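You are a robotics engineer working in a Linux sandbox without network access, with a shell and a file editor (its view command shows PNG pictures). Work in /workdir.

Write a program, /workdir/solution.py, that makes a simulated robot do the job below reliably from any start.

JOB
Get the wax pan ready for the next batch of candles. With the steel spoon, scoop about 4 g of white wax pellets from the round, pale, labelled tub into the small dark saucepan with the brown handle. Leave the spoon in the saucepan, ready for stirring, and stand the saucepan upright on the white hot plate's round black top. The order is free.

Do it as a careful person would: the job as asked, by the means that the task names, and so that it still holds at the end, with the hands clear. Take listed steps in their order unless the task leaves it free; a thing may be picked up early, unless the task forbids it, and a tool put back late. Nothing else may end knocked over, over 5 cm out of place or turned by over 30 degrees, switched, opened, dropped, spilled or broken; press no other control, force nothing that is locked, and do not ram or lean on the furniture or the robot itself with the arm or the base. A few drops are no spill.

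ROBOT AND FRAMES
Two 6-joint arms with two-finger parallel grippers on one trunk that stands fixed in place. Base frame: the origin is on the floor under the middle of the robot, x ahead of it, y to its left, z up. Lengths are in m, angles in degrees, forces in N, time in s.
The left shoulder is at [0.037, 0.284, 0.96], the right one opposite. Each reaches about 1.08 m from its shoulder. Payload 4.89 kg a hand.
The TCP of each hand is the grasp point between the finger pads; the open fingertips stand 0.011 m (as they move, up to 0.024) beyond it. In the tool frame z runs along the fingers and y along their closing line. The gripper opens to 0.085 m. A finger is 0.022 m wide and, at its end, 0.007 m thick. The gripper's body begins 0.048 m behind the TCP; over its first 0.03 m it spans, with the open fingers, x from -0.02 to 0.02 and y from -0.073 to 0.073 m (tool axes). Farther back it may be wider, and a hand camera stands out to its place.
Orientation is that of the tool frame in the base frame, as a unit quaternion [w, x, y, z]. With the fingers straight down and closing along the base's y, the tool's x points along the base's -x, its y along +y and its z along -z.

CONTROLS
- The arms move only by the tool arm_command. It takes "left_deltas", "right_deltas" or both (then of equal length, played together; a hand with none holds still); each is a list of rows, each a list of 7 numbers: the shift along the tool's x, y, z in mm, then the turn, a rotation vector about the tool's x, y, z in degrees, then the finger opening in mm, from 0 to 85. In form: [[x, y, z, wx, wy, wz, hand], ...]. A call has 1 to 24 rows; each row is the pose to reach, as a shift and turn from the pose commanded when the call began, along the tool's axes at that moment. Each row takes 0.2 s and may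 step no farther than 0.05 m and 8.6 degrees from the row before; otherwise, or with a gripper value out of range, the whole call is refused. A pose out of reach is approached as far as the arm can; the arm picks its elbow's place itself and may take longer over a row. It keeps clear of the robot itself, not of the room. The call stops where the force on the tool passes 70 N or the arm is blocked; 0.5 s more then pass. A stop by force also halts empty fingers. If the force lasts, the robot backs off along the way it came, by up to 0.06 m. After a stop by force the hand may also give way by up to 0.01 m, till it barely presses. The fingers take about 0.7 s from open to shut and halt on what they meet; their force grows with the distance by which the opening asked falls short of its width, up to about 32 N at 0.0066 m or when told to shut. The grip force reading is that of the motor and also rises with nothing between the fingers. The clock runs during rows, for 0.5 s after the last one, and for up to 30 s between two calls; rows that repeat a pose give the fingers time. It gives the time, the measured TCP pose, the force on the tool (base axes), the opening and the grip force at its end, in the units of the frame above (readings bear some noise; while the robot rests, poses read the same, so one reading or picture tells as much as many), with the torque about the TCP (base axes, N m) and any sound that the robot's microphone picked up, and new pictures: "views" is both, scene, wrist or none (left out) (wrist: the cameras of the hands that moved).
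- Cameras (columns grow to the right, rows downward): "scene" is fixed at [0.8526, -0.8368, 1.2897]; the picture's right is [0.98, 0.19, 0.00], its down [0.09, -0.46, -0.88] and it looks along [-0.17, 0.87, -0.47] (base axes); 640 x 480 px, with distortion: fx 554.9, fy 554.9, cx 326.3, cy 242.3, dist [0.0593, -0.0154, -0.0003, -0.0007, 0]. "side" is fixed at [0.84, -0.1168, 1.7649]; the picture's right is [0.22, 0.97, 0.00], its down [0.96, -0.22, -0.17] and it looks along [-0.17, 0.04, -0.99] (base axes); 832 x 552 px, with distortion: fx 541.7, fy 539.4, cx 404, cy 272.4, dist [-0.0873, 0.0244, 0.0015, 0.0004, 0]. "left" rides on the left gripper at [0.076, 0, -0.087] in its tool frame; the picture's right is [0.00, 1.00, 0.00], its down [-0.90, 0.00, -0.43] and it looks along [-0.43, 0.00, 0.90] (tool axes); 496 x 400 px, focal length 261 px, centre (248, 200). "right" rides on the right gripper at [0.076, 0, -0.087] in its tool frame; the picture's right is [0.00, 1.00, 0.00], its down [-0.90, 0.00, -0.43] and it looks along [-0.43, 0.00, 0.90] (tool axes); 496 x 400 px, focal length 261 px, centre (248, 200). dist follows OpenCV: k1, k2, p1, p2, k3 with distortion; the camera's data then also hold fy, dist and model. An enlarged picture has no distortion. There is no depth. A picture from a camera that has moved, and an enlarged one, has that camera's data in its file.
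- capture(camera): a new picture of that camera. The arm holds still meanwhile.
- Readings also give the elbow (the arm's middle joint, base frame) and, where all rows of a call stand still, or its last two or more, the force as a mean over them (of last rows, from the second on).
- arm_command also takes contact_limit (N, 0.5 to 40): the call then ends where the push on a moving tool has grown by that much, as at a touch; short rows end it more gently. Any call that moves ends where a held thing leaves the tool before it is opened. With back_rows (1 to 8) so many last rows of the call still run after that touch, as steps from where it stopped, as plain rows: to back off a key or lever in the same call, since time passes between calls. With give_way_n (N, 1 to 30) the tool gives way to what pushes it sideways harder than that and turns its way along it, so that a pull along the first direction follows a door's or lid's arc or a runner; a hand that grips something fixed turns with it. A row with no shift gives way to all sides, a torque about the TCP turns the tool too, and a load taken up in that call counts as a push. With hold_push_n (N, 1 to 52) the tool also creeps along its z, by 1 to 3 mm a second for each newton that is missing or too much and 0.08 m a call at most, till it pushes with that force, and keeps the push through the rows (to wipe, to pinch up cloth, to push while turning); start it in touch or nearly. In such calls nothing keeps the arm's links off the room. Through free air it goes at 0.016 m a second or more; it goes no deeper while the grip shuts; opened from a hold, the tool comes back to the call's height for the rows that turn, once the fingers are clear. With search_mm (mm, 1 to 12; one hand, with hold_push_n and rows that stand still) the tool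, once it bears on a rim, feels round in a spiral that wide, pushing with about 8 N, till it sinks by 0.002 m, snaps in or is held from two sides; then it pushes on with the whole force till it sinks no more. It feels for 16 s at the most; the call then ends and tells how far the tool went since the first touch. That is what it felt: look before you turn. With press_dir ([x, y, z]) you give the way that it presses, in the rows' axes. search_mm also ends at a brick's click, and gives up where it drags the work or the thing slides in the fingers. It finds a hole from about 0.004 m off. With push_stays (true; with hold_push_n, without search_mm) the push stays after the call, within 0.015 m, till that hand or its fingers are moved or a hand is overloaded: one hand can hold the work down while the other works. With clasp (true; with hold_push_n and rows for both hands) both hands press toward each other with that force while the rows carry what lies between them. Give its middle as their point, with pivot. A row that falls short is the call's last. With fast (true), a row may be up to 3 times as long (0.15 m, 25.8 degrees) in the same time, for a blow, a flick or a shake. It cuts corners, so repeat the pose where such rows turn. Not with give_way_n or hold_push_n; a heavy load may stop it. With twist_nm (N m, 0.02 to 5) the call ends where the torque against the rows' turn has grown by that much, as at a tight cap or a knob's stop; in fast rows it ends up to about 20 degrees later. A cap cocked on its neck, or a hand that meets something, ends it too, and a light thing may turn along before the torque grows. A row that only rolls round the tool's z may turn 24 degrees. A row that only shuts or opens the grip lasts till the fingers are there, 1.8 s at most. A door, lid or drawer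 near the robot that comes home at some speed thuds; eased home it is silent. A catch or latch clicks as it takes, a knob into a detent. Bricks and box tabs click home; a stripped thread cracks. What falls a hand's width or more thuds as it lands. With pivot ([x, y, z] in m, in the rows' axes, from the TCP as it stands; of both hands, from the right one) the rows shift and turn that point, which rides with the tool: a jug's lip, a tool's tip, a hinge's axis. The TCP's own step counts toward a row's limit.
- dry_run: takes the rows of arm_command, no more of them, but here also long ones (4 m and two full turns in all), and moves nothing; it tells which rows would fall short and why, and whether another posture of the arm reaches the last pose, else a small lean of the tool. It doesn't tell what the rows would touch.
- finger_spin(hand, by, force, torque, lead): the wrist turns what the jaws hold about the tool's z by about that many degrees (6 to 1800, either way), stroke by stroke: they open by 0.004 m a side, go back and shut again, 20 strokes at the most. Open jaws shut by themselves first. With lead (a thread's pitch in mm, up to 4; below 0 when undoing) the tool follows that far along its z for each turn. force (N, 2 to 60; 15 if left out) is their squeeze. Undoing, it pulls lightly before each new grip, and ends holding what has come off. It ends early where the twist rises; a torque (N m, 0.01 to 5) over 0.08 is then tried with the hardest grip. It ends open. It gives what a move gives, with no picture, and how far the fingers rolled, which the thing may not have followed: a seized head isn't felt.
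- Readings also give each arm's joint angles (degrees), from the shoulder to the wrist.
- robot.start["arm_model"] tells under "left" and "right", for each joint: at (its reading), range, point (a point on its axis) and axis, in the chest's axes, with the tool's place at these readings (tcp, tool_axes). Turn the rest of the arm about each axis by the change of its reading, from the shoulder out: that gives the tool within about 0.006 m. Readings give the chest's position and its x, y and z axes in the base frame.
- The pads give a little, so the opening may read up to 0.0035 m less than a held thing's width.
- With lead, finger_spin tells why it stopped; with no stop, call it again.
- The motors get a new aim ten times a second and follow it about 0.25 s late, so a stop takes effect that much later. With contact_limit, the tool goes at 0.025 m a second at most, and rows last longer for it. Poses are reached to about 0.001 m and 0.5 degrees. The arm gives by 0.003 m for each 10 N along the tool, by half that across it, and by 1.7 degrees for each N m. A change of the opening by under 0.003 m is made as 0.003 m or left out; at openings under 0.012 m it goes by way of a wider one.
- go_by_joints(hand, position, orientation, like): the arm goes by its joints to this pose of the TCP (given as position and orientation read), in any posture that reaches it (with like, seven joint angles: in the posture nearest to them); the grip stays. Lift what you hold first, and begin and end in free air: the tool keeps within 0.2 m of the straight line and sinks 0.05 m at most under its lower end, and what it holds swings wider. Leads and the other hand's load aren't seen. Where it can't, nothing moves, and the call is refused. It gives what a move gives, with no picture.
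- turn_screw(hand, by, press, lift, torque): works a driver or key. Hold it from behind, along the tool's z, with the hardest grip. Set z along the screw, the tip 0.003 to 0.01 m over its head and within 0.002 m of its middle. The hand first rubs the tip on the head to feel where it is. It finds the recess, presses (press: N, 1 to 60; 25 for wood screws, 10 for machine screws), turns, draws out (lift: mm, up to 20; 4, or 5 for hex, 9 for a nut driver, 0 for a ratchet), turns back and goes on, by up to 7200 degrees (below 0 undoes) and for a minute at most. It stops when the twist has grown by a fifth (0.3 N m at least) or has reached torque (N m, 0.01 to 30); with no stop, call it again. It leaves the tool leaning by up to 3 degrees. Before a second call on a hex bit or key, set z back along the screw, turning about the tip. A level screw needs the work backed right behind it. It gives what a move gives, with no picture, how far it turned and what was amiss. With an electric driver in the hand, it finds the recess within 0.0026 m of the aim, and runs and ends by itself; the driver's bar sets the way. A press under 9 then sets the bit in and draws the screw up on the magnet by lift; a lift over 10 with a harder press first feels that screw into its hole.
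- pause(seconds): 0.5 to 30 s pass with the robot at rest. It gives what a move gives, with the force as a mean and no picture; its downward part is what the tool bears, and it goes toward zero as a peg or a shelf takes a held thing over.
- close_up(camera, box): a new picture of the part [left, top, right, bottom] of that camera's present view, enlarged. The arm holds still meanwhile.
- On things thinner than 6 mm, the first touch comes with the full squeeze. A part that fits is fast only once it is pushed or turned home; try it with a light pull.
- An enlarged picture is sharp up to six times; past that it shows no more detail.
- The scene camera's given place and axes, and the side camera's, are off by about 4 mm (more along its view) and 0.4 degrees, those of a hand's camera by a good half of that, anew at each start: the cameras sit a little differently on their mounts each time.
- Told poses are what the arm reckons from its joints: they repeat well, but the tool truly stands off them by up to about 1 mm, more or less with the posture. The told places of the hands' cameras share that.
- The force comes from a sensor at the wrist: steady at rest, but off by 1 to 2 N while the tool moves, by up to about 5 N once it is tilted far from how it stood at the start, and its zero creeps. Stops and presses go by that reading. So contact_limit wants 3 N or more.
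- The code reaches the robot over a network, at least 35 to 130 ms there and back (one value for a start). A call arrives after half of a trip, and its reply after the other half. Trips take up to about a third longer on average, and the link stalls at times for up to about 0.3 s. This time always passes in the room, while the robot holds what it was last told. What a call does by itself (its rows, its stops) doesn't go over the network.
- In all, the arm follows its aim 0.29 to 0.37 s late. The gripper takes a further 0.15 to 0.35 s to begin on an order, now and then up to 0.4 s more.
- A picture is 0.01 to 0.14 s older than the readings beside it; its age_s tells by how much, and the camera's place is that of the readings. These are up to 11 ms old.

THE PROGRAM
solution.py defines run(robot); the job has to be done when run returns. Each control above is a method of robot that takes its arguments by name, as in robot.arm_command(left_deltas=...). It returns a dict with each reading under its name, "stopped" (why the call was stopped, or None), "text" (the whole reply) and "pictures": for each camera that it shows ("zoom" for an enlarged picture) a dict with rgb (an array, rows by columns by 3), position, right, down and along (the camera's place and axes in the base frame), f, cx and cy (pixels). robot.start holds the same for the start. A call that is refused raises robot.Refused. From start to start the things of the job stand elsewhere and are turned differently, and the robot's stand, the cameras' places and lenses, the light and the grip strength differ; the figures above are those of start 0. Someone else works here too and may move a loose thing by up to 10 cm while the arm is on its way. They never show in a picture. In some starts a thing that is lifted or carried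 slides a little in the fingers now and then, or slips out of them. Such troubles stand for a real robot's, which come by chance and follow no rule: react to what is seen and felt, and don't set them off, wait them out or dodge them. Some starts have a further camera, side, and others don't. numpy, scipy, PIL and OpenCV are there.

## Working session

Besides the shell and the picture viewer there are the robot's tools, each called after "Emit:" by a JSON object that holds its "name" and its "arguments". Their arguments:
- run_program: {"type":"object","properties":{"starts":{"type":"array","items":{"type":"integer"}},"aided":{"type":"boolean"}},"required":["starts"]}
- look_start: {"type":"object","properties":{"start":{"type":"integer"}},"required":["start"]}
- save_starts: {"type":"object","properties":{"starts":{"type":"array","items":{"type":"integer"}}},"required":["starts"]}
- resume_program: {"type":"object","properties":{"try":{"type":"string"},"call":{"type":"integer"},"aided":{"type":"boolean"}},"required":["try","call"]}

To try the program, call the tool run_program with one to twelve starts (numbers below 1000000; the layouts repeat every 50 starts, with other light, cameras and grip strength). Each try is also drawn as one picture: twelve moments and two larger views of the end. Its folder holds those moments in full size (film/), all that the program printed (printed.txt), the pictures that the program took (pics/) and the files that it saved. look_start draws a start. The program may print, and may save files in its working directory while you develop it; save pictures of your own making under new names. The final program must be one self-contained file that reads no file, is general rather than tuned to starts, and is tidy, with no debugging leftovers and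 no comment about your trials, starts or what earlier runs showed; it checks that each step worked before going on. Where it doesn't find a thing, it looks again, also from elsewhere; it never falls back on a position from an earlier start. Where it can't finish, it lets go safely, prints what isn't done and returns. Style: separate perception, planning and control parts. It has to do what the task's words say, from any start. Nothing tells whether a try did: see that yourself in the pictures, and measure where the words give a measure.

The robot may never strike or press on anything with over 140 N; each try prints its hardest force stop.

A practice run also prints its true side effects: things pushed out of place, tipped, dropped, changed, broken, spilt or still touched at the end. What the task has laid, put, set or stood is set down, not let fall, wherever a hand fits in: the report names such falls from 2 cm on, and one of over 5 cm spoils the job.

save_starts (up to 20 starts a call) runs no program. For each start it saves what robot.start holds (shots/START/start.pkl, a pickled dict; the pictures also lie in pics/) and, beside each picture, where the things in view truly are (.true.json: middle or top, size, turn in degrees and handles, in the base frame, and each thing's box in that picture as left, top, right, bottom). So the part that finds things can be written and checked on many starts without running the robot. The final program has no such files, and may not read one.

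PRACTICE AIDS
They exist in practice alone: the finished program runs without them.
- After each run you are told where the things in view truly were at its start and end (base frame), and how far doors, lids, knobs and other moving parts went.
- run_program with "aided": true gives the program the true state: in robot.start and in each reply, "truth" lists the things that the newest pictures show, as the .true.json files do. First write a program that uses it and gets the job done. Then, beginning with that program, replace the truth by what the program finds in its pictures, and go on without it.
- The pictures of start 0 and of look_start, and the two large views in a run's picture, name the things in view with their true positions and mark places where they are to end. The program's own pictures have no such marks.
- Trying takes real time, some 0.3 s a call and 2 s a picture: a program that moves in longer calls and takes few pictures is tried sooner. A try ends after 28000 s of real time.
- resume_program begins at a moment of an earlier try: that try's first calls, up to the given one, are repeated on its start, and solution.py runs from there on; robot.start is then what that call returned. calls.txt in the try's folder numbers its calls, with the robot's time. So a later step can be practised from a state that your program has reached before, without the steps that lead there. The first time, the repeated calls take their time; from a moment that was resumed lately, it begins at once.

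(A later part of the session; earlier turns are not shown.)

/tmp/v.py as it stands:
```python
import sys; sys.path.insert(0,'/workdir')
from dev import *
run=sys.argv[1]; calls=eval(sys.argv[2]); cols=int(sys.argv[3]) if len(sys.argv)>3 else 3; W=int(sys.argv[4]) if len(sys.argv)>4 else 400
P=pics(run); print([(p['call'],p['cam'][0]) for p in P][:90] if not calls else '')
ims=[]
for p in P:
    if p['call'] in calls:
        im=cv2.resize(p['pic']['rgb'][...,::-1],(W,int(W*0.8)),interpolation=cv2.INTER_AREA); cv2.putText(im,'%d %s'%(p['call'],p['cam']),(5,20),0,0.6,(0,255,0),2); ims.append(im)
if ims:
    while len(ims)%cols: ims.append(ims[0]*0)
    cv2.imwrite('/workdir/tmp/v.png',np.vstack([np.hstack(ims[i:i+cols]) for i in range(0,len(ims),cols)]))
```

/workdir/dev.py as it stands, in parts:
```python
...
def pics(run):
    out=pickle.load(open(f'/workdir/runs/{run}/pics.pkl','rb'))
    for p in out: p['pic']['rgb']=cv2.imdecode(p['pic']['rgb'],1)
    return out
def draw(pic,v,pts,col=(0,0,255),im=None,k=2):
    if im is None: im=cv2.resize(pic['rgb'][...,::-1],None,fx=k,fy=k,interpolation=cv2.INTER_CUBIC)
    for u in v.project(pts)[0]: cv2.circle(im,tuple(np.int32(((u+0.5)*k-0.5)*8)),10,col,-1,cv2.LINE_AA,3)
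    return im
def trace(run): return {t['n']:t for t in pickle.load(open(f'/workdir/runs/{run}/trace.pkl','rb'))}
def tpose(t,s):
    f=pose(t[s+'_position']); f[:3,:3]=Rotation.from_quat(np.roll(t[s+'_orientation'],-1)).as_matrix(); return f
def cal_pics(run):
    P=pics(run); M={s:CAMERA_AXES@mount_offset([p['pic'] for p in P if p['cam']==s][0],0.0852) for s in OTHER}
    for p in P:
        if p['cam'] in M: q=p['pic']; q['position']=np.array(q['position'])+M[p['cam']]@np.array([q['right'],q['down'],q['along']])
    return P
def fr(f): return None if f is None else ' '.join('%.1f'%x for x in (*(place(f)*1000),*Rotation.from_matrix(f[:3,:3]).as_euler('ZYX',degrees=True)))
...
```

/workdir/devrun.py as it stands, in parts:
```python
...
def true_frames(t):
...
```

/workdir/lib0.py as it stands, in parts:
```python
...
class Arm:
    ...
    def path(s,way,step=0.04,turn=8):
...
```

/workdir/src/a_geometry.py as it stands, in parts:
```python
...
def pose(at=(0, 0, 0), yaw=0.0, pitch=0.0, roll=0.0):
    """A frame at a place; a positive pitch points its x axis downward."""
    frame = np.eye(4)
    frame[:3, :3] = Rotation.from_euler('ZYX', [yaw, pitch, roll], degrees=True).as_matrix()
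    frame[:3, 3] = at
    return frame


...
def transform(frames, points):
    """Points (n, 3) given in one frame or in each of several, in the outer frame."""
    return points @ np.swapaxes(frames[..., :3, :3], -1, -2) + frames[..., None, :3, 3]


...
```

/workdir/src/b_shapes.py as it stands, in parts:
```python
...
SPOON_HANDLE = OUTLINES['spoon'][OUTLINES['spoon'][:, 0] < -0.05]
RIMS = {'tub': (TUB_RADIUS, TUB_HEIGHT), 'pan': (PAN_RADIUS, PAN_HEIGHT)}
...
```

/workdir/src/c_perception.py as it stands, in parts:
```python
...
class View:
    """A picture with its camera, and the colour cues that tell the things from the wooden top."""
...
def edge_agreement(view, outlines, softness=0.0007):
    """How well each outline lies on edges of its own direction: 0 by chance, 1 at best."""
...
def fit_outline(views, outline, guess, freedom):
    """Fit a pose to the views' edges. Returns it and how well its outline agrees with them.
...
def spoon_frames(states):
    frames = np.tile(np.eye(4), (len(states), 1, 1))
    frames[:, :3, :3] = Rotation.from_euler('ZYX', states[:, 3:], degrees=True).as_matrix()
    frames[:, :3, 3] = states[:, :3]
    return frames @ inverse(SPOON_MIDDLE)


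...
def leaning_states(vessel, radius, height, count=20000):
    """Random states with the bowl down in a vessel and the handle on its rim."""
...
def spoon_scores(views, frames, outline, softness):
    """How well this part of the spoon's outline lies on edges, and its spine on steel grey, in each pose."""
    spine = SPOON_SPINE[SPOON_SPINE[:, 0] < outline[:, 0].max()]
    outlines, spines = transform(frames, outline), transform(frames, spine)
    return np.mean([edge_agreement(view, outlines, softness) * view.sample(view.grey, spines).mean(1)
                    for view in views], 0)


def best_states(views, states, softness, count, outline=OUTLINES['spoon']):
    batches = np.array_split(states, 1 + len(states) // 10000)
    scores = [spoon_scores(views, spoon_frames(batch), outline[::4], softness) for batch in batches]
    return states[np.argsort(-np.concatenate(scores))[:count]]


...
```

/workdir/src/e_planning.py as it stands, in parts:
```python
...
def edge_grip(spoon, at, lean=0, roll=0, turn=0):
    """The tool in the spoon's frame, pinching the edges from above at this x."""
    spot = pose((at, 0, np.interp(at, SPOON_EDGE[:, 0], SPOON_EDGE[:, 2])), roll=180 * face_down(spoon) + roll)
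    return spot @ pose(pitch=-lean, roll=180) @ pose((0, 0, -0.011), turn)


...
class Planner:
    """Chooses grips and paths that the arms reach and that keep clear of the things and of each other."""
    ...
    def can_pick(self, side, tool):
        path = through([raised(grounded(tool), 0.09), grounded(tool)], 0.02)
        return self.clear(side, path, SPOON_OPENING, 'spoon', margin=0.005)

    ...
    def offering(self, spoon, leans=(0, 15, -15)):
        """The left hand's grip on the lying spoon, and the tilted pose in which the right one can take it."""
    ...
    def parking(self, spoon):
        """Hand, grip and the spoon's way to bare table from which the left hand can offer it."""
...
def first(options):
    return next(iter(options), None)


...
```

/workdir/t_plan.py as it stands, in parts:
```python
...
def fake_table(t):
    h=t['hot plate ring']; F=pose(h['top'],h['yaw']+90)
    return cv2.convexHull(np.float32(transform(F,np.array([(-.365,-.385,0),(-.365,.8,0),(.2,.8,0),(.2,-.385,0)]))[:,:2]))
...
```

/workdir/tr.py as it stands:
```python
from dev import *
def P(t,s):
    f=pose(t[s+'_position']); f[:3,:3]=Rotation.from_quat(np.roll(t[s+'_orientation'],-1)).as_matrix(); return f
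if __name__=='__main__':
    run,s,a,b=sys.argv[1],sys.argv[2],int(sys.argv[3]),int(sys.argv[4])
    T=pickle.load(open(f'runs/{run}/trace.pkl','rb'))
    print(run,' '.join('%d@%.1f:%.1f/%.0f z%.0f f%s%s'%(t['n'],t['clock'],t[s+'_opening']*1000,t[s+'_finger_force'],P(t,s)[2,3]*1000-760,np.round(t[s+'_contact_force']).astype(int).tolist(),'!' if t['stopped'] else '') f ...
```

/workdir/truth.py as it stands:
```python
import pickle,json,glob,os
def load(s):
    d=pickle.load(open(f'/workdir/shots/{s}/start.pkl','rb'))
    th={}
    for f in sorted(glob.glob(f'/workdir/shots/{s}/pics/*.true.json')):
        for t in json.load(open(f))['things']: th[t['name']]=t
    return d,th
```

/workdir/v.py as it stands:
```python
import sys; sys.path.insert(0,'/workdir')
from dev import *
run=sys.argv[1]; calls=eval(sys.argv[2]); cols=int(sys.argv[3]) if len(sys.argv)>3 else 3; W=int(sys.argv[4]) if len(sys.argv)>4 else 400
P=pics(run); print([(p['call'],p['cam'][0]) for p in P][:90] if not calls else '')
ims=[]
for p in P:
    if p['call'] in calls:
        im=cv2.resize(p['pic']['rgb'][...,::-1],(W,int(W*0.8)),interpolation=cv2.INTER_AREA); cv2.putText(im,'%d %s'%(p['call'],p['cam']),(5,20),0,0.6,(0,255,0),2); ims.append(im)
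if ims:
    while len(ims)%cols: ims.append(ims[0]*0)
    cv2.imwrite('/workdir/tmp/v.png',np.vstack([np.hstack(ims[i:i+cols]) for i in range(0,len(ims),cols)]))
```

```bash
cd /workdir && python v.py 031_start15 "[]"; python tr.py 031_start15 left 15 23; cat runs/031_start15/calls.txt | sed -n 15,26p | cut -c1-150; ls runs/031_start15 runs/031_start15/film; python - <<'E'
import sys; sys.path.insert(0,'/workdir')
from dev import *
T=trace('031_start15')
for n in range(16,23): print(n, fr(tpose(T[n],'left')), T[n]['stopped'], T[n]['left_joint angles'], T[n]['left_moment'])
E
```

```text
[(0, 's'), (0, 'r'), (0, 'l'), (0, 's'), (3, 'l'), (5, 'l'), (8, 'r'), (10, 'r'), (12, 'r'), (14, 'r'), (16, 'r'), (19, 'l'), (25, 'r'), (27, 'r'), (29, 'r')]
031_start15 18@54.4:26.0/0 z122 f[0, 1, -1] 20@56.3:26.0/0 z46 f[0, 1, -1] 21@57.8:26.0/0 z44 f[1, 1, -1]! 22@59.5:26.0/0 z140 f[0, 1, -2] 23@64.2:26.0/0 z342 f[0, 0, 0]
15 42.5 s arm_command
16 42.6 s capture
17 49.7 s arm_command
18 54.4 s arm_command
19 54.5 s capture
20 56.3 s arm_command
21 57.8 s arm_command
22 59.5 s arm_command
23 64.2 s arm_command
24 67.6 s arm_command
25 67.8 s capture
26 69.3 s arm_command
runs/031_start15:
calls.txt
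film
film.png
log.txt
pics
pics.pkl
printed.txt
solution.py
trace.pkl

runs/031_start15/film:
00_0s.png
01_6s.png
02_6s.png
03_13s.png
04_39s.png
05_50s.png
06_50s.png
07_56s.png
08_64s.png
09_69s.png
10_69s.png
11_71s.pngTraceback (most recent call last):
  File "<stdin>", line 4, in <module>
  File "/workdir/dev.py", line 24, in tpose
    f=pose(t[s+'_position']); f[:3,:3]=Rotation.from_quat(np.roll(t[s+'_orientation'],-1)).as_matrix(); return f
           ~^^^^^^^^^^^^^^^
KeyError: 'left_position'
```

```bash
cd /workdir && python v.py 031_start15 "[14,19,27]" 3 496; python - <<'E'
import sys; sys.path.insert(0,'/workdir')
from dev import *
T=trace('031_start15')
for n in (18,20,21): print(n, fr(tpose(T[n],'left')), T[n]['stopped'], T[n]['left_joint angles'], T[n]['left_moment'])
a=cv2.imread('tmp/v.png'); b=cv2.imread('runs/031_start15/film/07_56s.png'); print(b.shape)
b=cv2.resize(b,(a.shape[1],int(b.shape[0]*a.shape[1]/b.shape[1])))
cv2.imwrite('tmp/v2.png',np.vstack([a,b]))
E
```

```text
18 843.7 -212.7 882.1 -101.3 -12.9 -150.9 None [31.0, 70.2, 0.0, 29.7, 131.5, 88.9, 113.4] [-0.28, -0.02, -0.09]
20 850.8 -210.4 805.6 -101.4 -13.3 -150.3 None [30.6, 75.5, 0.0, 30.8, 138.7, 88.6, 113.3] [-0.24, 0.02, -0.07]
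21 851.0 -210.4 803.9 -101.4 -13.3 -150.3 stopped in row 3 (left hand): the force on the tool changed by as much as was asked; the commanded pose now lies on the row's line, as far along as the tool got [30.6, 75.6, 0.0, 30.7, 138.7, 88.6, 113.3] [-0.22, 0.04, -0.09]
(400, 640, 3)
```

View /workdir/tmp/v2.png

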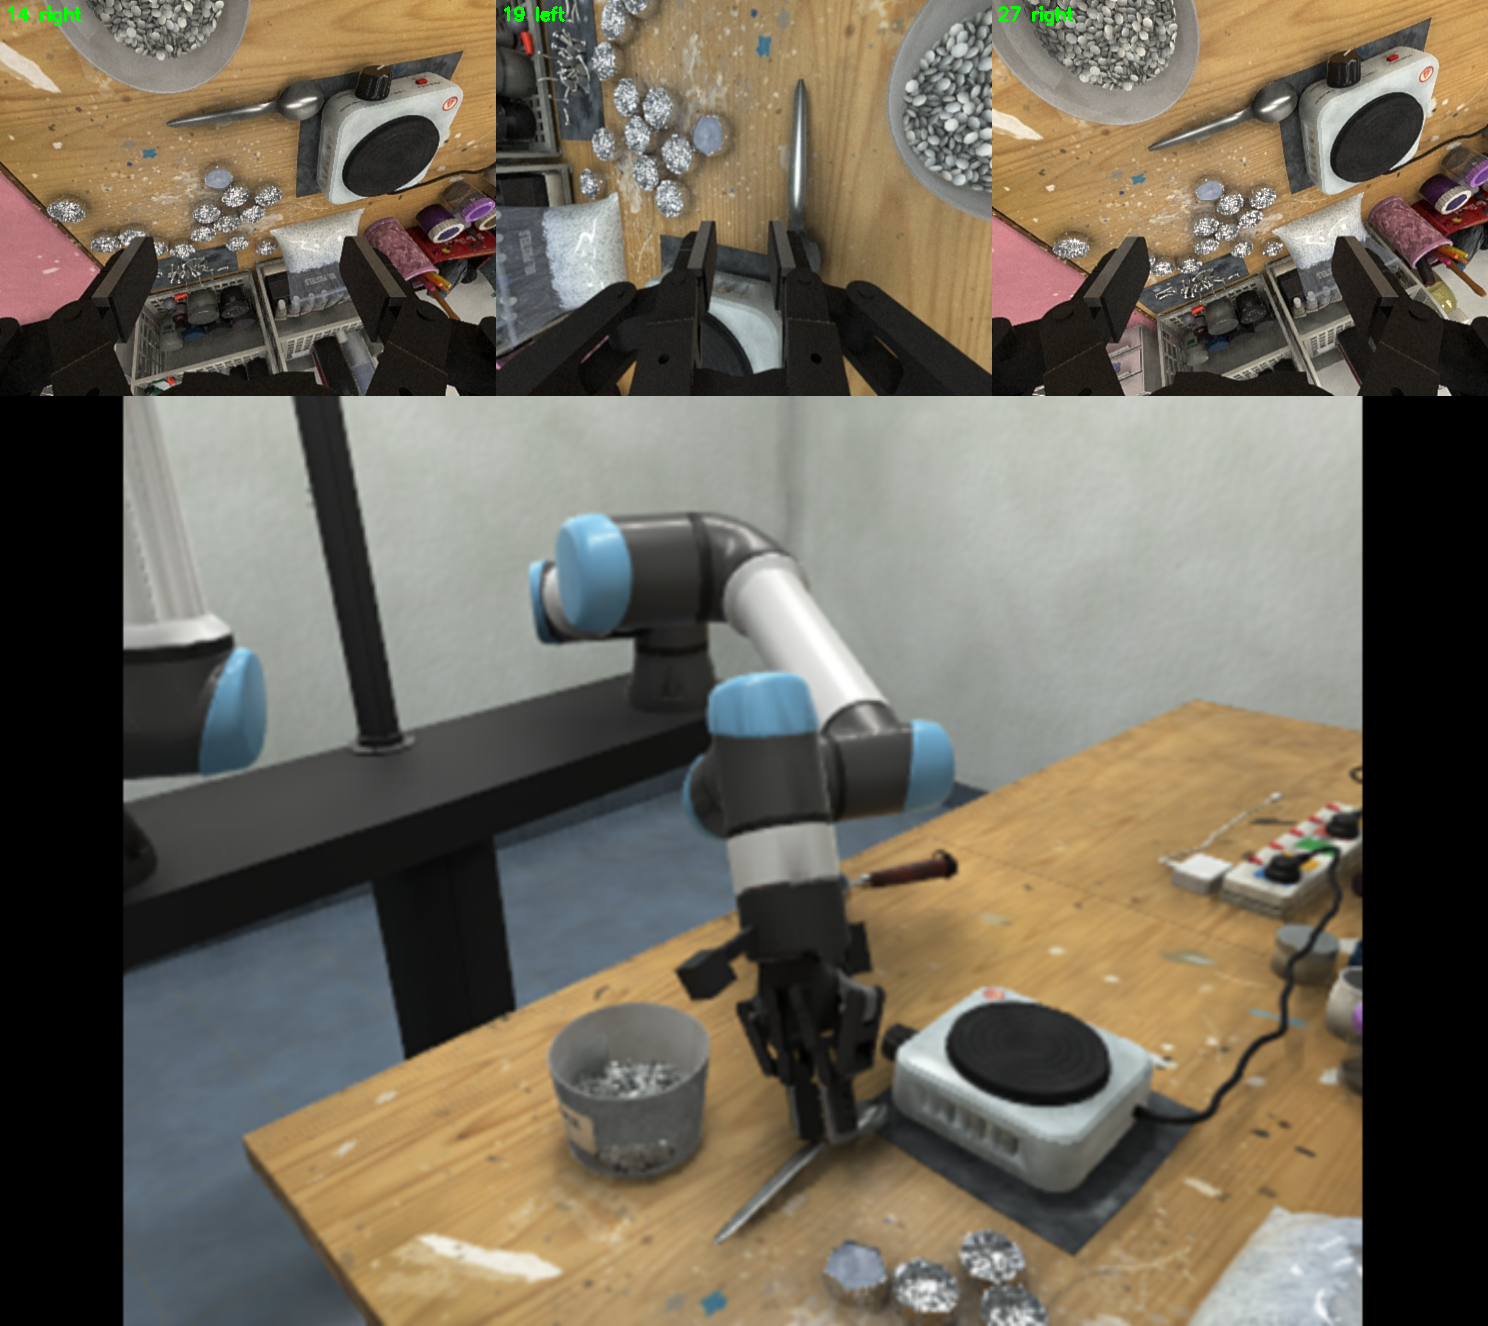

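```bash
cd /workdir && cat t_plan.py; cat smk.sh; cat smoke.py | head -80; nproc
```

```text
from dev import *
def fake_table(t):
    h=t['hot plate ring']; F=pose(h['top'],h['yaw']+90)
    return cv2.convexHull(np.float32(transform(F,np.array([(-.365,-.385,0),(-.365,.8,0),(.2,.8,0),(.2,-.385,0)]))[:,:2]))
if __name__=='__main__':
  for s in eval(sys.argv[1]):
    d,t=load(s); T=true_frames(t); T['spoon']=T['spoon']@pose(roll=-13.5); P=Planner(d,T); P.table=fake_table(t); t0=time.time(); o=[s]; xy=lambda f:'%.2f,%.2f'%tuple(place(f)[:2])
    lane=P.spoon_lane()
    if P.pan_fits(T['pan'],False,0.012,lane): o.append('stay')
    else:
        sl=P.pan_slide(False,None,lane)
        if sl is None: print(s,'NO SLIDE'); continue
        o.append(xy(sl[2][-1])); T['pan']=sl[2][-1]
    if P.offering(T['spoon']): o.append('direct')
    else:
        r=P.parking(T['spoon']); w=r and r[2]; o+=[w and '%s x%.0f park %s/%d/%s'%(r[0][0],r[1][0,3]*1000,xy(w[-1]),yaw_of(w[-1])+.5,'lo' if w[1][2,3]<.8 else 'HI')]
    del T['spoon']
    ys=[y for y in range(0,181,15) if P.clear('right',[P.over(T['tub'],y),*np.concatenate(P.scoop(y))],0.01,'tub')]
    i=P.inspection()
    o+=[ys and '%d-%d/%d'%(ys[0],ys[-1],len(ys)),[(P.shedding(p) or [None])[0] for p in (55,80)],P.serving(T['pan'])[0],P.carry_yaw(T['pan']),i and xy(i[0]),round(time.time()-t0,1)]
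    print(*o)
cd /workdir; for a in 0 10 20 30; do OMP_NUM_THREADS=1 python smoke.py $a $((a+10)) > tmp/smk$a.txt 2>&1 & done; wait; cat tmp/smk0.txt tmp/smk[123]0.txt | grep -v "^    \|Done, with"; cat tmp/smk*0.txt | grep -c "Done, with"
import mock,dev,random,os,sys,time
from t_plan import fake_table
ROLL=int(sys.argv[3]) if len(sys.argv)>3 else -13
J0=float(os.environ.get('JIT',0)); SEED=int(os.environ.get('SEED',0))
code=open('/workdir/solution.py').read(); head,sep,tail=code.partition('# ---- development wrapper')
for s in range(int(sys.argv[1]),int(sys.argv[2])):
    os.chdir('/workdir'); random.seed(s+100*SEED); m=mock.Mock(s); T=dev.true_frames(m.t); T['spoon']=T['spoon']@dev.pose(roll=-13.5); T={k:dev.swung(dev.shifted(f,(random.gauss(0,J0),random.gauss(0,J0),0)),dev.place(f),random.gauss(0,J0*300)) for k,f in T.items()}; state=dict(load=0); ev=[]; g={}; exec(compile(head,'/workdir/solution.py','exec'),g)
    g.update(leaning_spoon=lambda v,n,p:p,find=lambda n,v:T[n] if len(v)>1 else None,table_outline=lambda v:fake_table(m.t),turned_to_handle=lambda v,p:p,fit_outline=lambda v,o,g,f:(g@dev.pose(roll=ROLL*(f[5]==15)),1.0),fit_spoon=lambda v,g,a=0:(g,1),View=lambda *a,**k:type('V',(),dict(eye=dev.UP)))
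    class B:
        def __init__(s,v,g,*a): s.frame=g; s.agreement=1
        def grams(s,e): return state['load']
    g['Bowl']=B; J=g['Job']
    def wrap(name,f):
        old=getattr(J,name)
        def new(j,*a): f(*a); ev.append(name[:2]); old(j,*a)
        setattr(J,name,new)
    exec(compile('\n'*head.count('\n')+sep+tail,'/workdir/solution.py','exec'),g); os.chdir('/workdir/tmp')
    wrap('scoop',lambda:state.update(load=4*random.uniform(0.7,1.4))); wrap('shed',lambda w:state.update(load=state['load']*random.uniform(0.8,1))); wrap('serve',lambda:state.update(load=0))
    print(s,end=' '); g['run'](m); print('    ',round(m.clock),m.calls,' '.join(ev))
2
```

```bash
cd /workdir && cat > t_pick.py <<'E'
from t_plan import *
for s in eval(sys.argv[1]):
    d,t=load(s); T=true_frames(t); T['spoon']=T['spoon']@pose(roll=-13.5); P=Planner(d,T); P.table=fake_table(t)
    sp=T['spoon']
    if P.offering(sp): continue
    o=[]
    for side,turn in product(('right','left'),(0,180)):
        g=first((roll,lean,at) for roll,lean,at in product((0,7,-7,14,-14),(0,15,-15,30,-30),P.necks+[-0.08,-0.1,-0.12]) if P.can_pick(side,sp@edge_grip(sp,at,lean,roll,turn)))
        o.append('%s%d:%s'%(side[0],turn,g and '%d/%d/%d'%(g[0],g[1],g[2]*1000)))
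    r=P.parking(sp)
    print(s,fr(sp),*o,'->',r and (r[0],fr(r[1]),len(r[2]),fr(r[2][-1])))
E
python t_pick.py "range(40)"
```

```text
0 901.0 -134.0 771.5 89.0 0.0 -13.5 r0:0/0/-44 r180:0/0/-44 l0:None l180:None -> ('right', '-44.0 0.0 14.3 0.0 0.0 180.0', 4, '860.0 120.0 771.5 65.0 0.0 -13.5')
1 834.0 -49.0 771.5 91.0 0.0 -13.5 r0:0/0/-44 r180:0/0/-44 l0:0/0/-44 l180:0/0/-44 -> ('right', '-44.0 0.0 14.3 0.0 0.0 180.0', 5, '760.0 -30.0 771.5 90.0 0.0 -13.5')
2 835.3 -141.3 771.5 84.0 0.0 -13.5 r0:0/0/-44 r180:0/0/-44 l0:0/-15/-44 l180:0/-15/-44 -> ('right', '-44.0 0.0 14.3 0.0 0.0 180.0', 5, '760.0 -90.0 771.5 90.0 0.0 -13.5')
3 869.1 -114.1 771.5 87.0 0.0 -13.5 r0:0/0/-44 r180:0/0/-44 l0:-7/-15/-44 l180:-7/-15/-44 -> ('right', '-44.0 0.0 14.3 0.0 0.0 180.0', 5, '800.0 -120.0 771.5 65.0 0.0 -13.5')
4 832.8 -33.1 771.5 94.0 0.0 -13.5 r0:0/0/-44 r180:0/0/-44 l0:0/0/-44 l180:0/0/-44 -> ('right', '-44.0 0.0 14.3 0.0 0.0 180.0', 5, '780.0 -30.0 771.5 90.0 0.0 -13.5')
5 892.7 -7.3 771.5 96.0 0.0 -13.5 r0:0/0/-44 r180:0/0/-44 l0:0/-15/-44 l180:0/-15/-44 -> ('right', '-44.0 0.0 14.3 0.0 0.0 180.0', 5, '820.0 -60.0 771.5 90.0 0.0 -13.5')
7 913.9 -26.0 771.5 92.0 0.0 -13.5 r0:0/0/-44 r180:0/0/-44 l0:0/-15/-44 l180:0/-15/-44 -> ('right', '-44.0 0.0 14.3 0.0 0.0 180.0', 5, '840.0 -30.0 771.5 90.0 0.0 -13.5')
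8 914.8 41.8 771.5 95.0 0.0 -13.5 r0:0/0/-44 r180:0/0/-44 l0:0/-15/-44 l180:0/-15/-44 -> ('left', '-41.2 0.0 13.9 0.0 15.0 180.0', 4, '840.0 300.0 771.5 90.0 0.0 -13.5')
9 869.2 -182.1 771.5 86.0 0.0 -13.5 r0:0/0/-44 r180:0/0/-44 l0:None l180:None -> ('right', '-44.0 0.0 14.3 0.0 0.0 180.0', 5, '800.0 -120.0 771.5 65.0 0.0 -13.5')
10 888.0 -97.0 771.5 90.0 0.0 -13.5 r0:0/0/-44 r180:0/0/-44 l0:-7/-15/-44 l180:-7/-15/-44 -> ('left', '-41.2 1.3 13.8 -1.9 14.9 172.8', 4, '880.0 180.0 771.5 65.0 0.0 -13.5')
11 866.1 -99.0 771.5 88.0 0.0 -13.5 r0:0/0/-44 r180:0/0/-44 l0:0/-15/-44 l180:0/-15/-44 -> ('right', '-44.0 0.0 14.3 0.0 0.0 180.0', 5, '800.0 -120.0 771.5 65.0 0.0 -13.5')
12 906.2 -170.2 771.5 85.0 0.0 -13.5 r0:0/0/-44 r180:0/0/-44 l0:None l180:None -> ('right', '-44.0 0.0 14.3 0.0 0.0 180.0', 5, '820.0 -90.0 771.5 65.0 0.0 -13.5')
13 832.2 -155.2 771.5 85.0 0.0 -13.5 r0:0/0/-44 r180:0/0/-44 l0:0/-15/-44 l180:0/-15/-44 -> ('right', '-44.0 0.0 14.3 0.0 0.0 180.0', 5, '760.0 -120.0 771.5 90.0 0.0 -13.5')
14 905.3 -158.3 771.5 84.0 0.0 -13.5 r0:0/0/-44 r180:0/0/-44 l0:None l180:None -> ('right', '-44.0 0.0 14.3 0.0 0.0 180.0', 5, '800.0 -120.0 771.5 65.0 0.0 -13.5')
15 857.2 -171.1 771.5 86.0 0.0 -13.5 r0:0/0/-44 r180:0/0/-44 l0:-14/-15/-56 l180:-14/-15/-44 -> ('left', '-41.2 2.6 13.6 176.3 -14.5 -165.5', 5, '760.0 -90.0 771.5 115.0 0.0 -13.5')
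16 899.2 -147.1 771.5 86.0 0.0 -13.5 r0:0/0/-44 r180:0/0/-44 l0:None l180:None -> ('right', '-44.0 0.0 14.3 0.0 0.0 180.0', 5, '820.0 -90.0 771.5 65.0 0.0 -13.5')
18 853.3 -212.3 771.5 84.0 0.0 -13.5 r0:0/0/-44 r180:0/0/-44 l0:None l180:None -> ('right', '-44.0 0.0 14.3 0.0 0.0 180.0', 5, '760.0 -150.0 771.5 65.0 0.0 -13.5')
19 893.2 -172.2 771.5 85.0 0.0 -13.5 r0:0/0/-44 r180:0/0/-44 l0:None l180:None -> ('right', '-44.0 0.0 14.3 0.0 0.0 180.0', 5, '800.0 -120.0 771.5 65.0 0.0 -13.5')
20 922.7 2.7 771.5 96.0 0.0 -13.5 r0:0/0/-44 r180:0/0/-44 l0:0/-15/-44 l180:0/-15/-44 -> ('right', '-44.0 0.0 14.3 0.0 0.0 180.0', 5, '840.0 60.0 771.5 90.0 0.0 -13.5')
21 880.0 -97.0 771.5 89.0 0.0 -13.5 r0:0/0/-44 r180:0/0/-44 l0:-7/-15/-44 l180:-7/-15/-44 -> ('right', '-44.0 0.0 14.3 0.0 0.0 180.0', 5, '800.0 -30.0 771.5 90.0 0.0 -13.5')
22 888.8 -26.1 771.5 94.0 0.0 -13.5 r0:0/0/-44 r180:0/0/-44 l0:0/-15/-44 l180:0/-15/-44 -> ('right', '-44.0 0.0 14.3 0.0 0.0 180.0', 5, '820.0 -30.0 771.5 90.0 0.0 -13.5')
23 848.0 -72.0 771.5 91.0 0.0 -13.5 r0:0/0/-44 r180:0/0/-44 l0:0/-15/-44 l180:0/-15/-44 -> ('right', '-44.0 0.0 14.3 0.0 0.0 180.0', 5, '780.0 -60.0 771.5 90.0 0.0 -13.5')
24 900.7 64.7 771.5 96.0 0.0 -13.5 r0:0/0/-80 r180:0/0/-80 l0:0/-15/-100 l180:0/-15/-100 -> ('right', '-80.0 0.0 10.6 0.0 0.0 180.0', 4, '720.0 90.0 771.5 115.0 0.0 -13.5')
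26 918.0 -96.0 771.5 91.0 0.0 -13.5 r0:0/0/-44 r180:0/0/-44 l0:None l180:-14/-15/-44 -> ('right', '-44.0 0.0 14.3 0.0 0.0 180.0', 5, '840.0 -30.0 771.5 90.0 0.0 -13.5')
27 906.8 -1.2 771.5 95.0 0.0 -13.5 r0:0/0/-44 r180:0/0/-44 l0:0/-15/-44 l180:0/-15/-44 -> ('right', '-44.0 0.0 14.3 0.0 0.0 180.0', 5, '840.0 -0.0 771.5 90.0 0.0 -13.5')
28 892.1 -64.0 771.5 88.0 0.0 -13.5 r0:0/0/-44 r180:0/0/-44 l0:0/-15/-44 l180:0/-15/-44 -> ('right', '-44.0 0.0 14.3 0.0 0.0 180.0', 4, '680.0 -60.0 771.5 90.0 0.0 -13.5')
29 920.8 31.8 771.5 95.0 0.0 -13.5 r0:0/0/-44 r180:0/0/-44 l0:0/-15/-44 l180:0/-15/-44 -> ('left', '-41.2 0.0 13.9 0.0 15.0 180.0', 4, '840.0 300.0 771.5 90.0 0.0 -13.5')
30 894.8 -6.2 771.5 95.0 0.0 -13.5 r0:0/0/-44 r180:0/0/-44 l0:0/-15/-44 l180:0/-15/-44 -> ('left', '-41.2 0.0 13.9 0.0 15.0 180.0', 5, '760.0 90.0 771.5 115.0 0.0 -13.5')
31 919.0 -74.0 771.5 91.0 0.0 -13.5 r0:0/0/-56 r180:0/0/-56 l0:None l180:None -> ('right', '-56.0 0.0 13.5 0.0 0.0 180.0', 4, '800.0 150.0 771.5 65.0 0.0 -13.5')
32 873.9 -12.0 771.5 92.0 0.0 -13.5 r0:0/0/-44 r180:0/0/-44 l0:0/0/-44 l180:0/0/-44 -> ('right', '-44.0 0.0 14.3 0.0 0.0 180.0', 5, '820.0 -60.0 771.5 90.0 0.0 -13.5')
33 894.1 -132.1 771.5 87.0 0.0 -13.5 r0:0/0/-44 r180:0/0/-44 l0:None l180:-14/-15/-44 -> ('right', '-44.0 0.0 14.3 0.0 0.0 180.0', 5, '820.0 -90.0 771.5 65.0 0.0 -13.5')
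34 877.8 25.8 771.5 95.0 0.0 -13.5 r0:0/-15/-44 r180:0/-15/-44 l0:0/-15/-44 l180:0/-15/-44 -> ('right', '-41.2 0.0 13.9 0.0 15.0 180.0', 4, '760.0 120.0 771.5 65.0 0.0 -13.5')
35 924.0 -32.0 771.5 91.0 0.0 -13.5 r0:0/0/-80 r180:0/0/-80 l0:-14/-15/-100 l180:-14/-15/-100 -> ('right', '-80.0 0.0 10.6 0.0 0.0 180.0', 4, '840.0 180.0 771.5 90.0 0.0 -13.5')
36 864.2 -169.1 771.5 86.0 0.0 -13.5 r0:0/0/-44 r180:0/0/-44 l0:-14/-15/-56 l180:-14/-15/-44 -> ('right', '-44.0 0.0 14.3 0.0 0.0 180.0', 5, '780.0 -120.0 771.5 65.0 0.0 -13.5')
37 837.0 -90.0 771.5 89.0 0.0 -13.5 r0:0/0/-44 r180:0/0/-44 l0:0/-15/-44 l180:0/-15/-44 -> ('right', '-44.0 0.0 14.3 0.0 0.0 180.0', 5, '780.0 -90.0 771.5 90.0 0.0 -13.5')
38 873.7 8.7 771.5 96.0 0.0 -13.5 r0:0/0/-44 r180:0/0/-44 l0:0/0/-44 l180:0/0/-44 -> ('right', '-44.0 0.0 14.3 0.0 0.0 180.0', 5, '800.0 -0.0 771.5 90.0 0.0 -13.5')
39 908.2 -102.2 771.5 85.0 0.0 -13.5 r0:0/0/-44 r180:0/0/-44 l0:-14/-15/-56 l180:-14/-15/-44 -> ('right', '-44.0 0.0 14.3 0.0 0.0 180.0', 5, '840.0 -60.0 771.5 65.0 0.0 -13.5')
```

```bash
cd /workdir && grep -v "^    \|^  File\|Traceback" runs/031_start6/log.txt | tail -12 | cut -c1-200; python v.py 031_start6 "[]" | tail -c 200; python v.py 031_start28 "[]" >/dev/null; python - <<'E'
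import sys; sys.path.insert(0,'/workdir')
from dev import *
ims=[]
for run,k in (('031_start6',3),('031_start28',2),('031_start1',1)):
    P=pics(run)
    for p in P[-k:]:
        ims.append(p['pic']['rgb'][...,::-1]); print(run,p['call'],p['cam'],p['truth'].get('steel spoon'))
cv2.imwrite('tmp/v.png',np.vstack([np.hstack(ims[:3]),np.hstack(ims[3:])]))
E
```

```text
DEVDROP spoon
SETBACK spoon was let go on purpose
[43 t=107 r=261] recover
[43 t=107 r=261] survey
[43 t=107 r=261] locate_spoon
  find tub None best agree 0.00 true 633.0 -177.0 760.0 0.0 0.0 0.0
  find pan None best agree 0.31 true 701.7 259.0 760.0 110.0 0.0 0.0
  SPOON 830.0 -136.4 762.4 13.1 4.1 -142.6 agree 0.04 () ([4.0, 135.0, 16.0], 18)
  LEAN tub None 0.14
  LEAN pan None 0.00
TypeError: <lambda>() got an unexpected keyword argument 'anywhere'

[(0, 's'), (0, 'r'), (0, 'l'), (0, 's'), (3, 'l'), (5, 'l'), (8, 'r'), (10, 'r'), (12, 'r'), (14, 'r'), (16, 'r'), (19, 'l'), (28, 'l'), (45, 'r'), (47, 'r'), (49, 'r')]
031_start6 45 right {'name': 'steel spoon', 'centre': [0.768, -0.287, 0.753], 'size': [0.172, 0.041, 0.017], 'yaw': -85.0, 'tilt': 18, 'foot_top_z': [0.719, 0.787]}
031_start6 47 right {'name': 'steel spoon', 'centre': [0.768, -0.287, 0.753], 'size': [0.172, 0.041, 0.017], 'yaw': -85.0, 'tilt': 18, 'foot_top_z': [0.719, 0.787]}
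031_start6 49 right {'name': 'steel spoon', 'centre': [0.768, -0.287, 0.753], 'size': [0.172, 0.041, 0.017], 'yaw': -85.0, 'tilt': 18, 'foot_top_z': [0.719, 0.787]}
031_start28 232 left {'name': 'steel spoon', 'centre': [0.992, 0.044, 0.87], 'size': [0.172, 0.041, 0.017], 'yaw': 43.0, 'tilt': 27, 'foot_top_z': [0.823, 0.917]}
031_start28 233 right {'name': 'steel spoon', 'centre': [0.992, 0.044, 0.87], 'size': [0.172, 0.041, 0.017], 'yaw': 43.0, 'tilt': 27, 'foot_top_z': [0.823, 0.917]}
031_start1 84 left {'name': 'steel spoon', 'centre': [0.565, 0.191, 0.811], 'size': [0.172, 0.041, 0.017], 'yaw': -114.0, 'tilt': 149, 'foot_top_z': [0.759, 0.864]}
```

View /workdir/tmp/v.png

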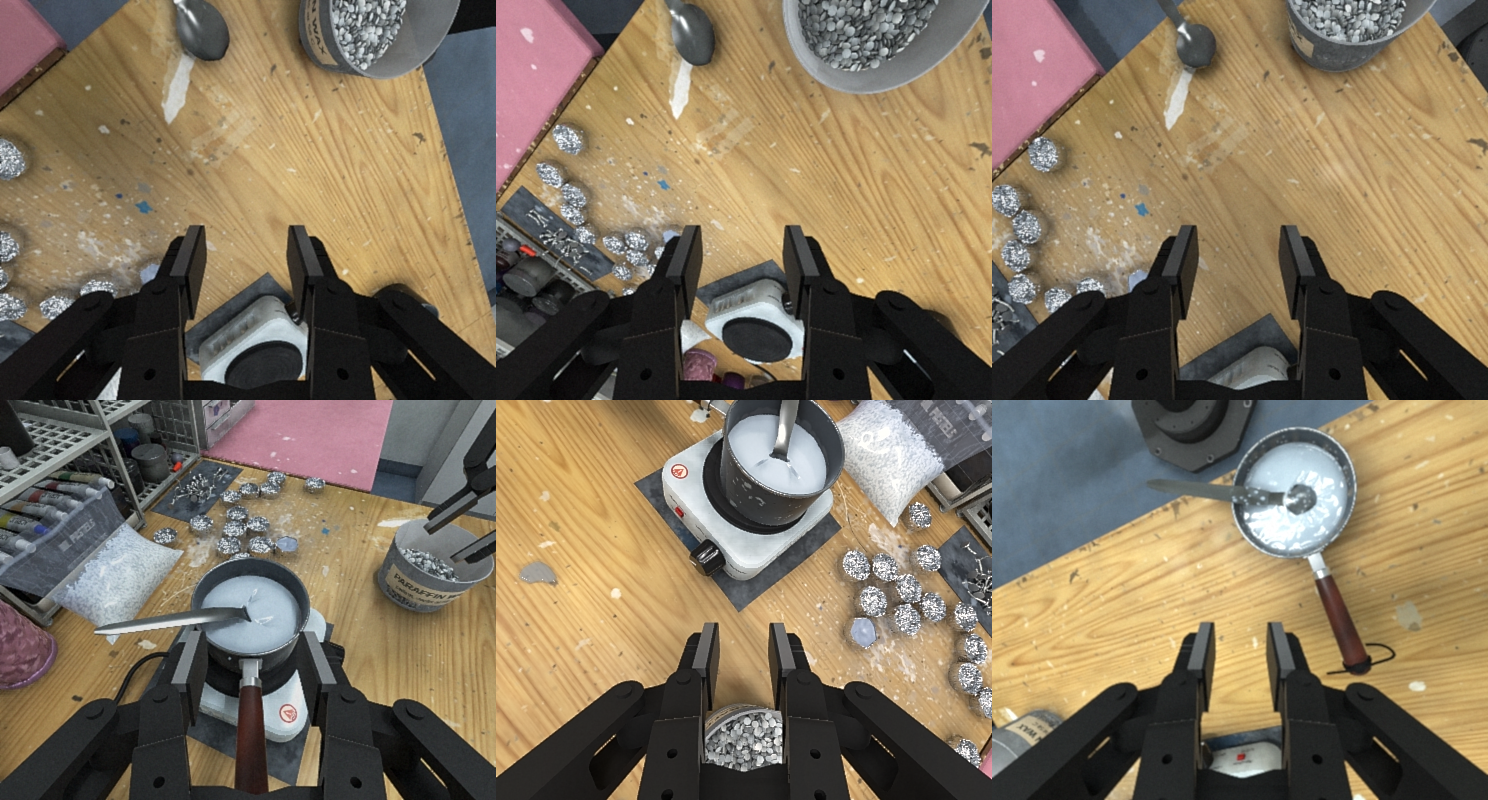

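```bash
cd /workdir && tail -8 runs/031_start28/log.txt | cut -c1-200; cat > t.py <<'E'
from dev import *
ims=[]
for run,idx in (('031_start28',-2),('031_start1',-1)):
    P=cal_pics(run); p=P[idx]; v=View(p['pic']); T=true_frames(p['truth']); pan=T['pan']; print(fr(pan))
    st=leaning_states(pan,*RIMS['pan']); print(len(st))
    g=spoon_frames(best_states([v],st,0.0015,6,SPOON_HANDLE))
    fits=np.array([fit_outline([v],SPOON_HANDLE,x,(2,2,1,2,1,10))[0] for x in g])
    print([fr(f) for f in fits]); print(spoon_scores([v],fits,SPOON_HANDLE,0.0007).round(2), edge_agreement(v,transform(fits,SPOON_HANDLE)).round(2))
    a=p['truth']['steel spoon']; tf=spoon_frames(np.array([[*a['centre'],a['yaw']+180,27 if a['tilt']<90 else 31,0]]))[0]
    im=draw(p['pic'],v,transform(fits[0],SPOON_HANDLE)); draw(p['pic'],v,transform(tf,SPOON_HANDLE),(0,255,0),im)
    ims.append(im[:600,:800])
cv2.imwrite('tmp/v.png',np.hstack(ims))
E
python t.py
```

```text
  track plate agree 0.97 [-0.0, -0.0, 0.0] true [-2.5, -1.6, 0.0]
  inhand 4.7 -0.5 -0.2 -0.0 -2.9 -0.2 0.88
  feel True [-0.7, 0.5, 13.5]
[231 t=429 r=6580] check_result
  track pan agree 0.89 [0.8, -4.4, 0.0] true [-1.4, 3.1, 1.0]
  LEAN pan None 0.16
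  LEAN pan None 0.20
[233 t=429 r=6586] let_go
965.7 20.0 825.0 110.0 0.0 0.0
5358
['944.3 36.5 846.6 -156.6 30.2 -2.3', '942.5 27.2 837.9 -154.0 32.0 -1.8', '956.3 43.5 845.6 -156.9 39.5 2.3', '956.6 8.1 845.5 -141.4 28.4 4.5', '963.9 35.5 845.6 -144.3 39.3 -0.9', '989.1 34.2 845.5 127.1 39.7 0.5']
[0.15 0.11 0.08 0.17 0.08 0.03] [0.25 0.23 0.1  0.25 0.24 0.04]
577.6 220.0 760.0 3.0 0.0 0.0
5358
['586.6 231.6 774.7 63.5 31.0 1.1', '575.4 216.6 782.7 66.5 33.9 -3.2', '577.8 238.0 784.0 69.0 25.8 1.2', '582.1 221.9 779.6 63.1 31.2 -7.9', '592.0 238.5 772.5 62.5 31.2 2.1', '581.7 235.4 780.8 66.9 27.5 3.4']
[0.54 0.36 0.32 0.51 0.51 0.35] [0.54 0.36 0.32 0.51 0.51 0.35]
```

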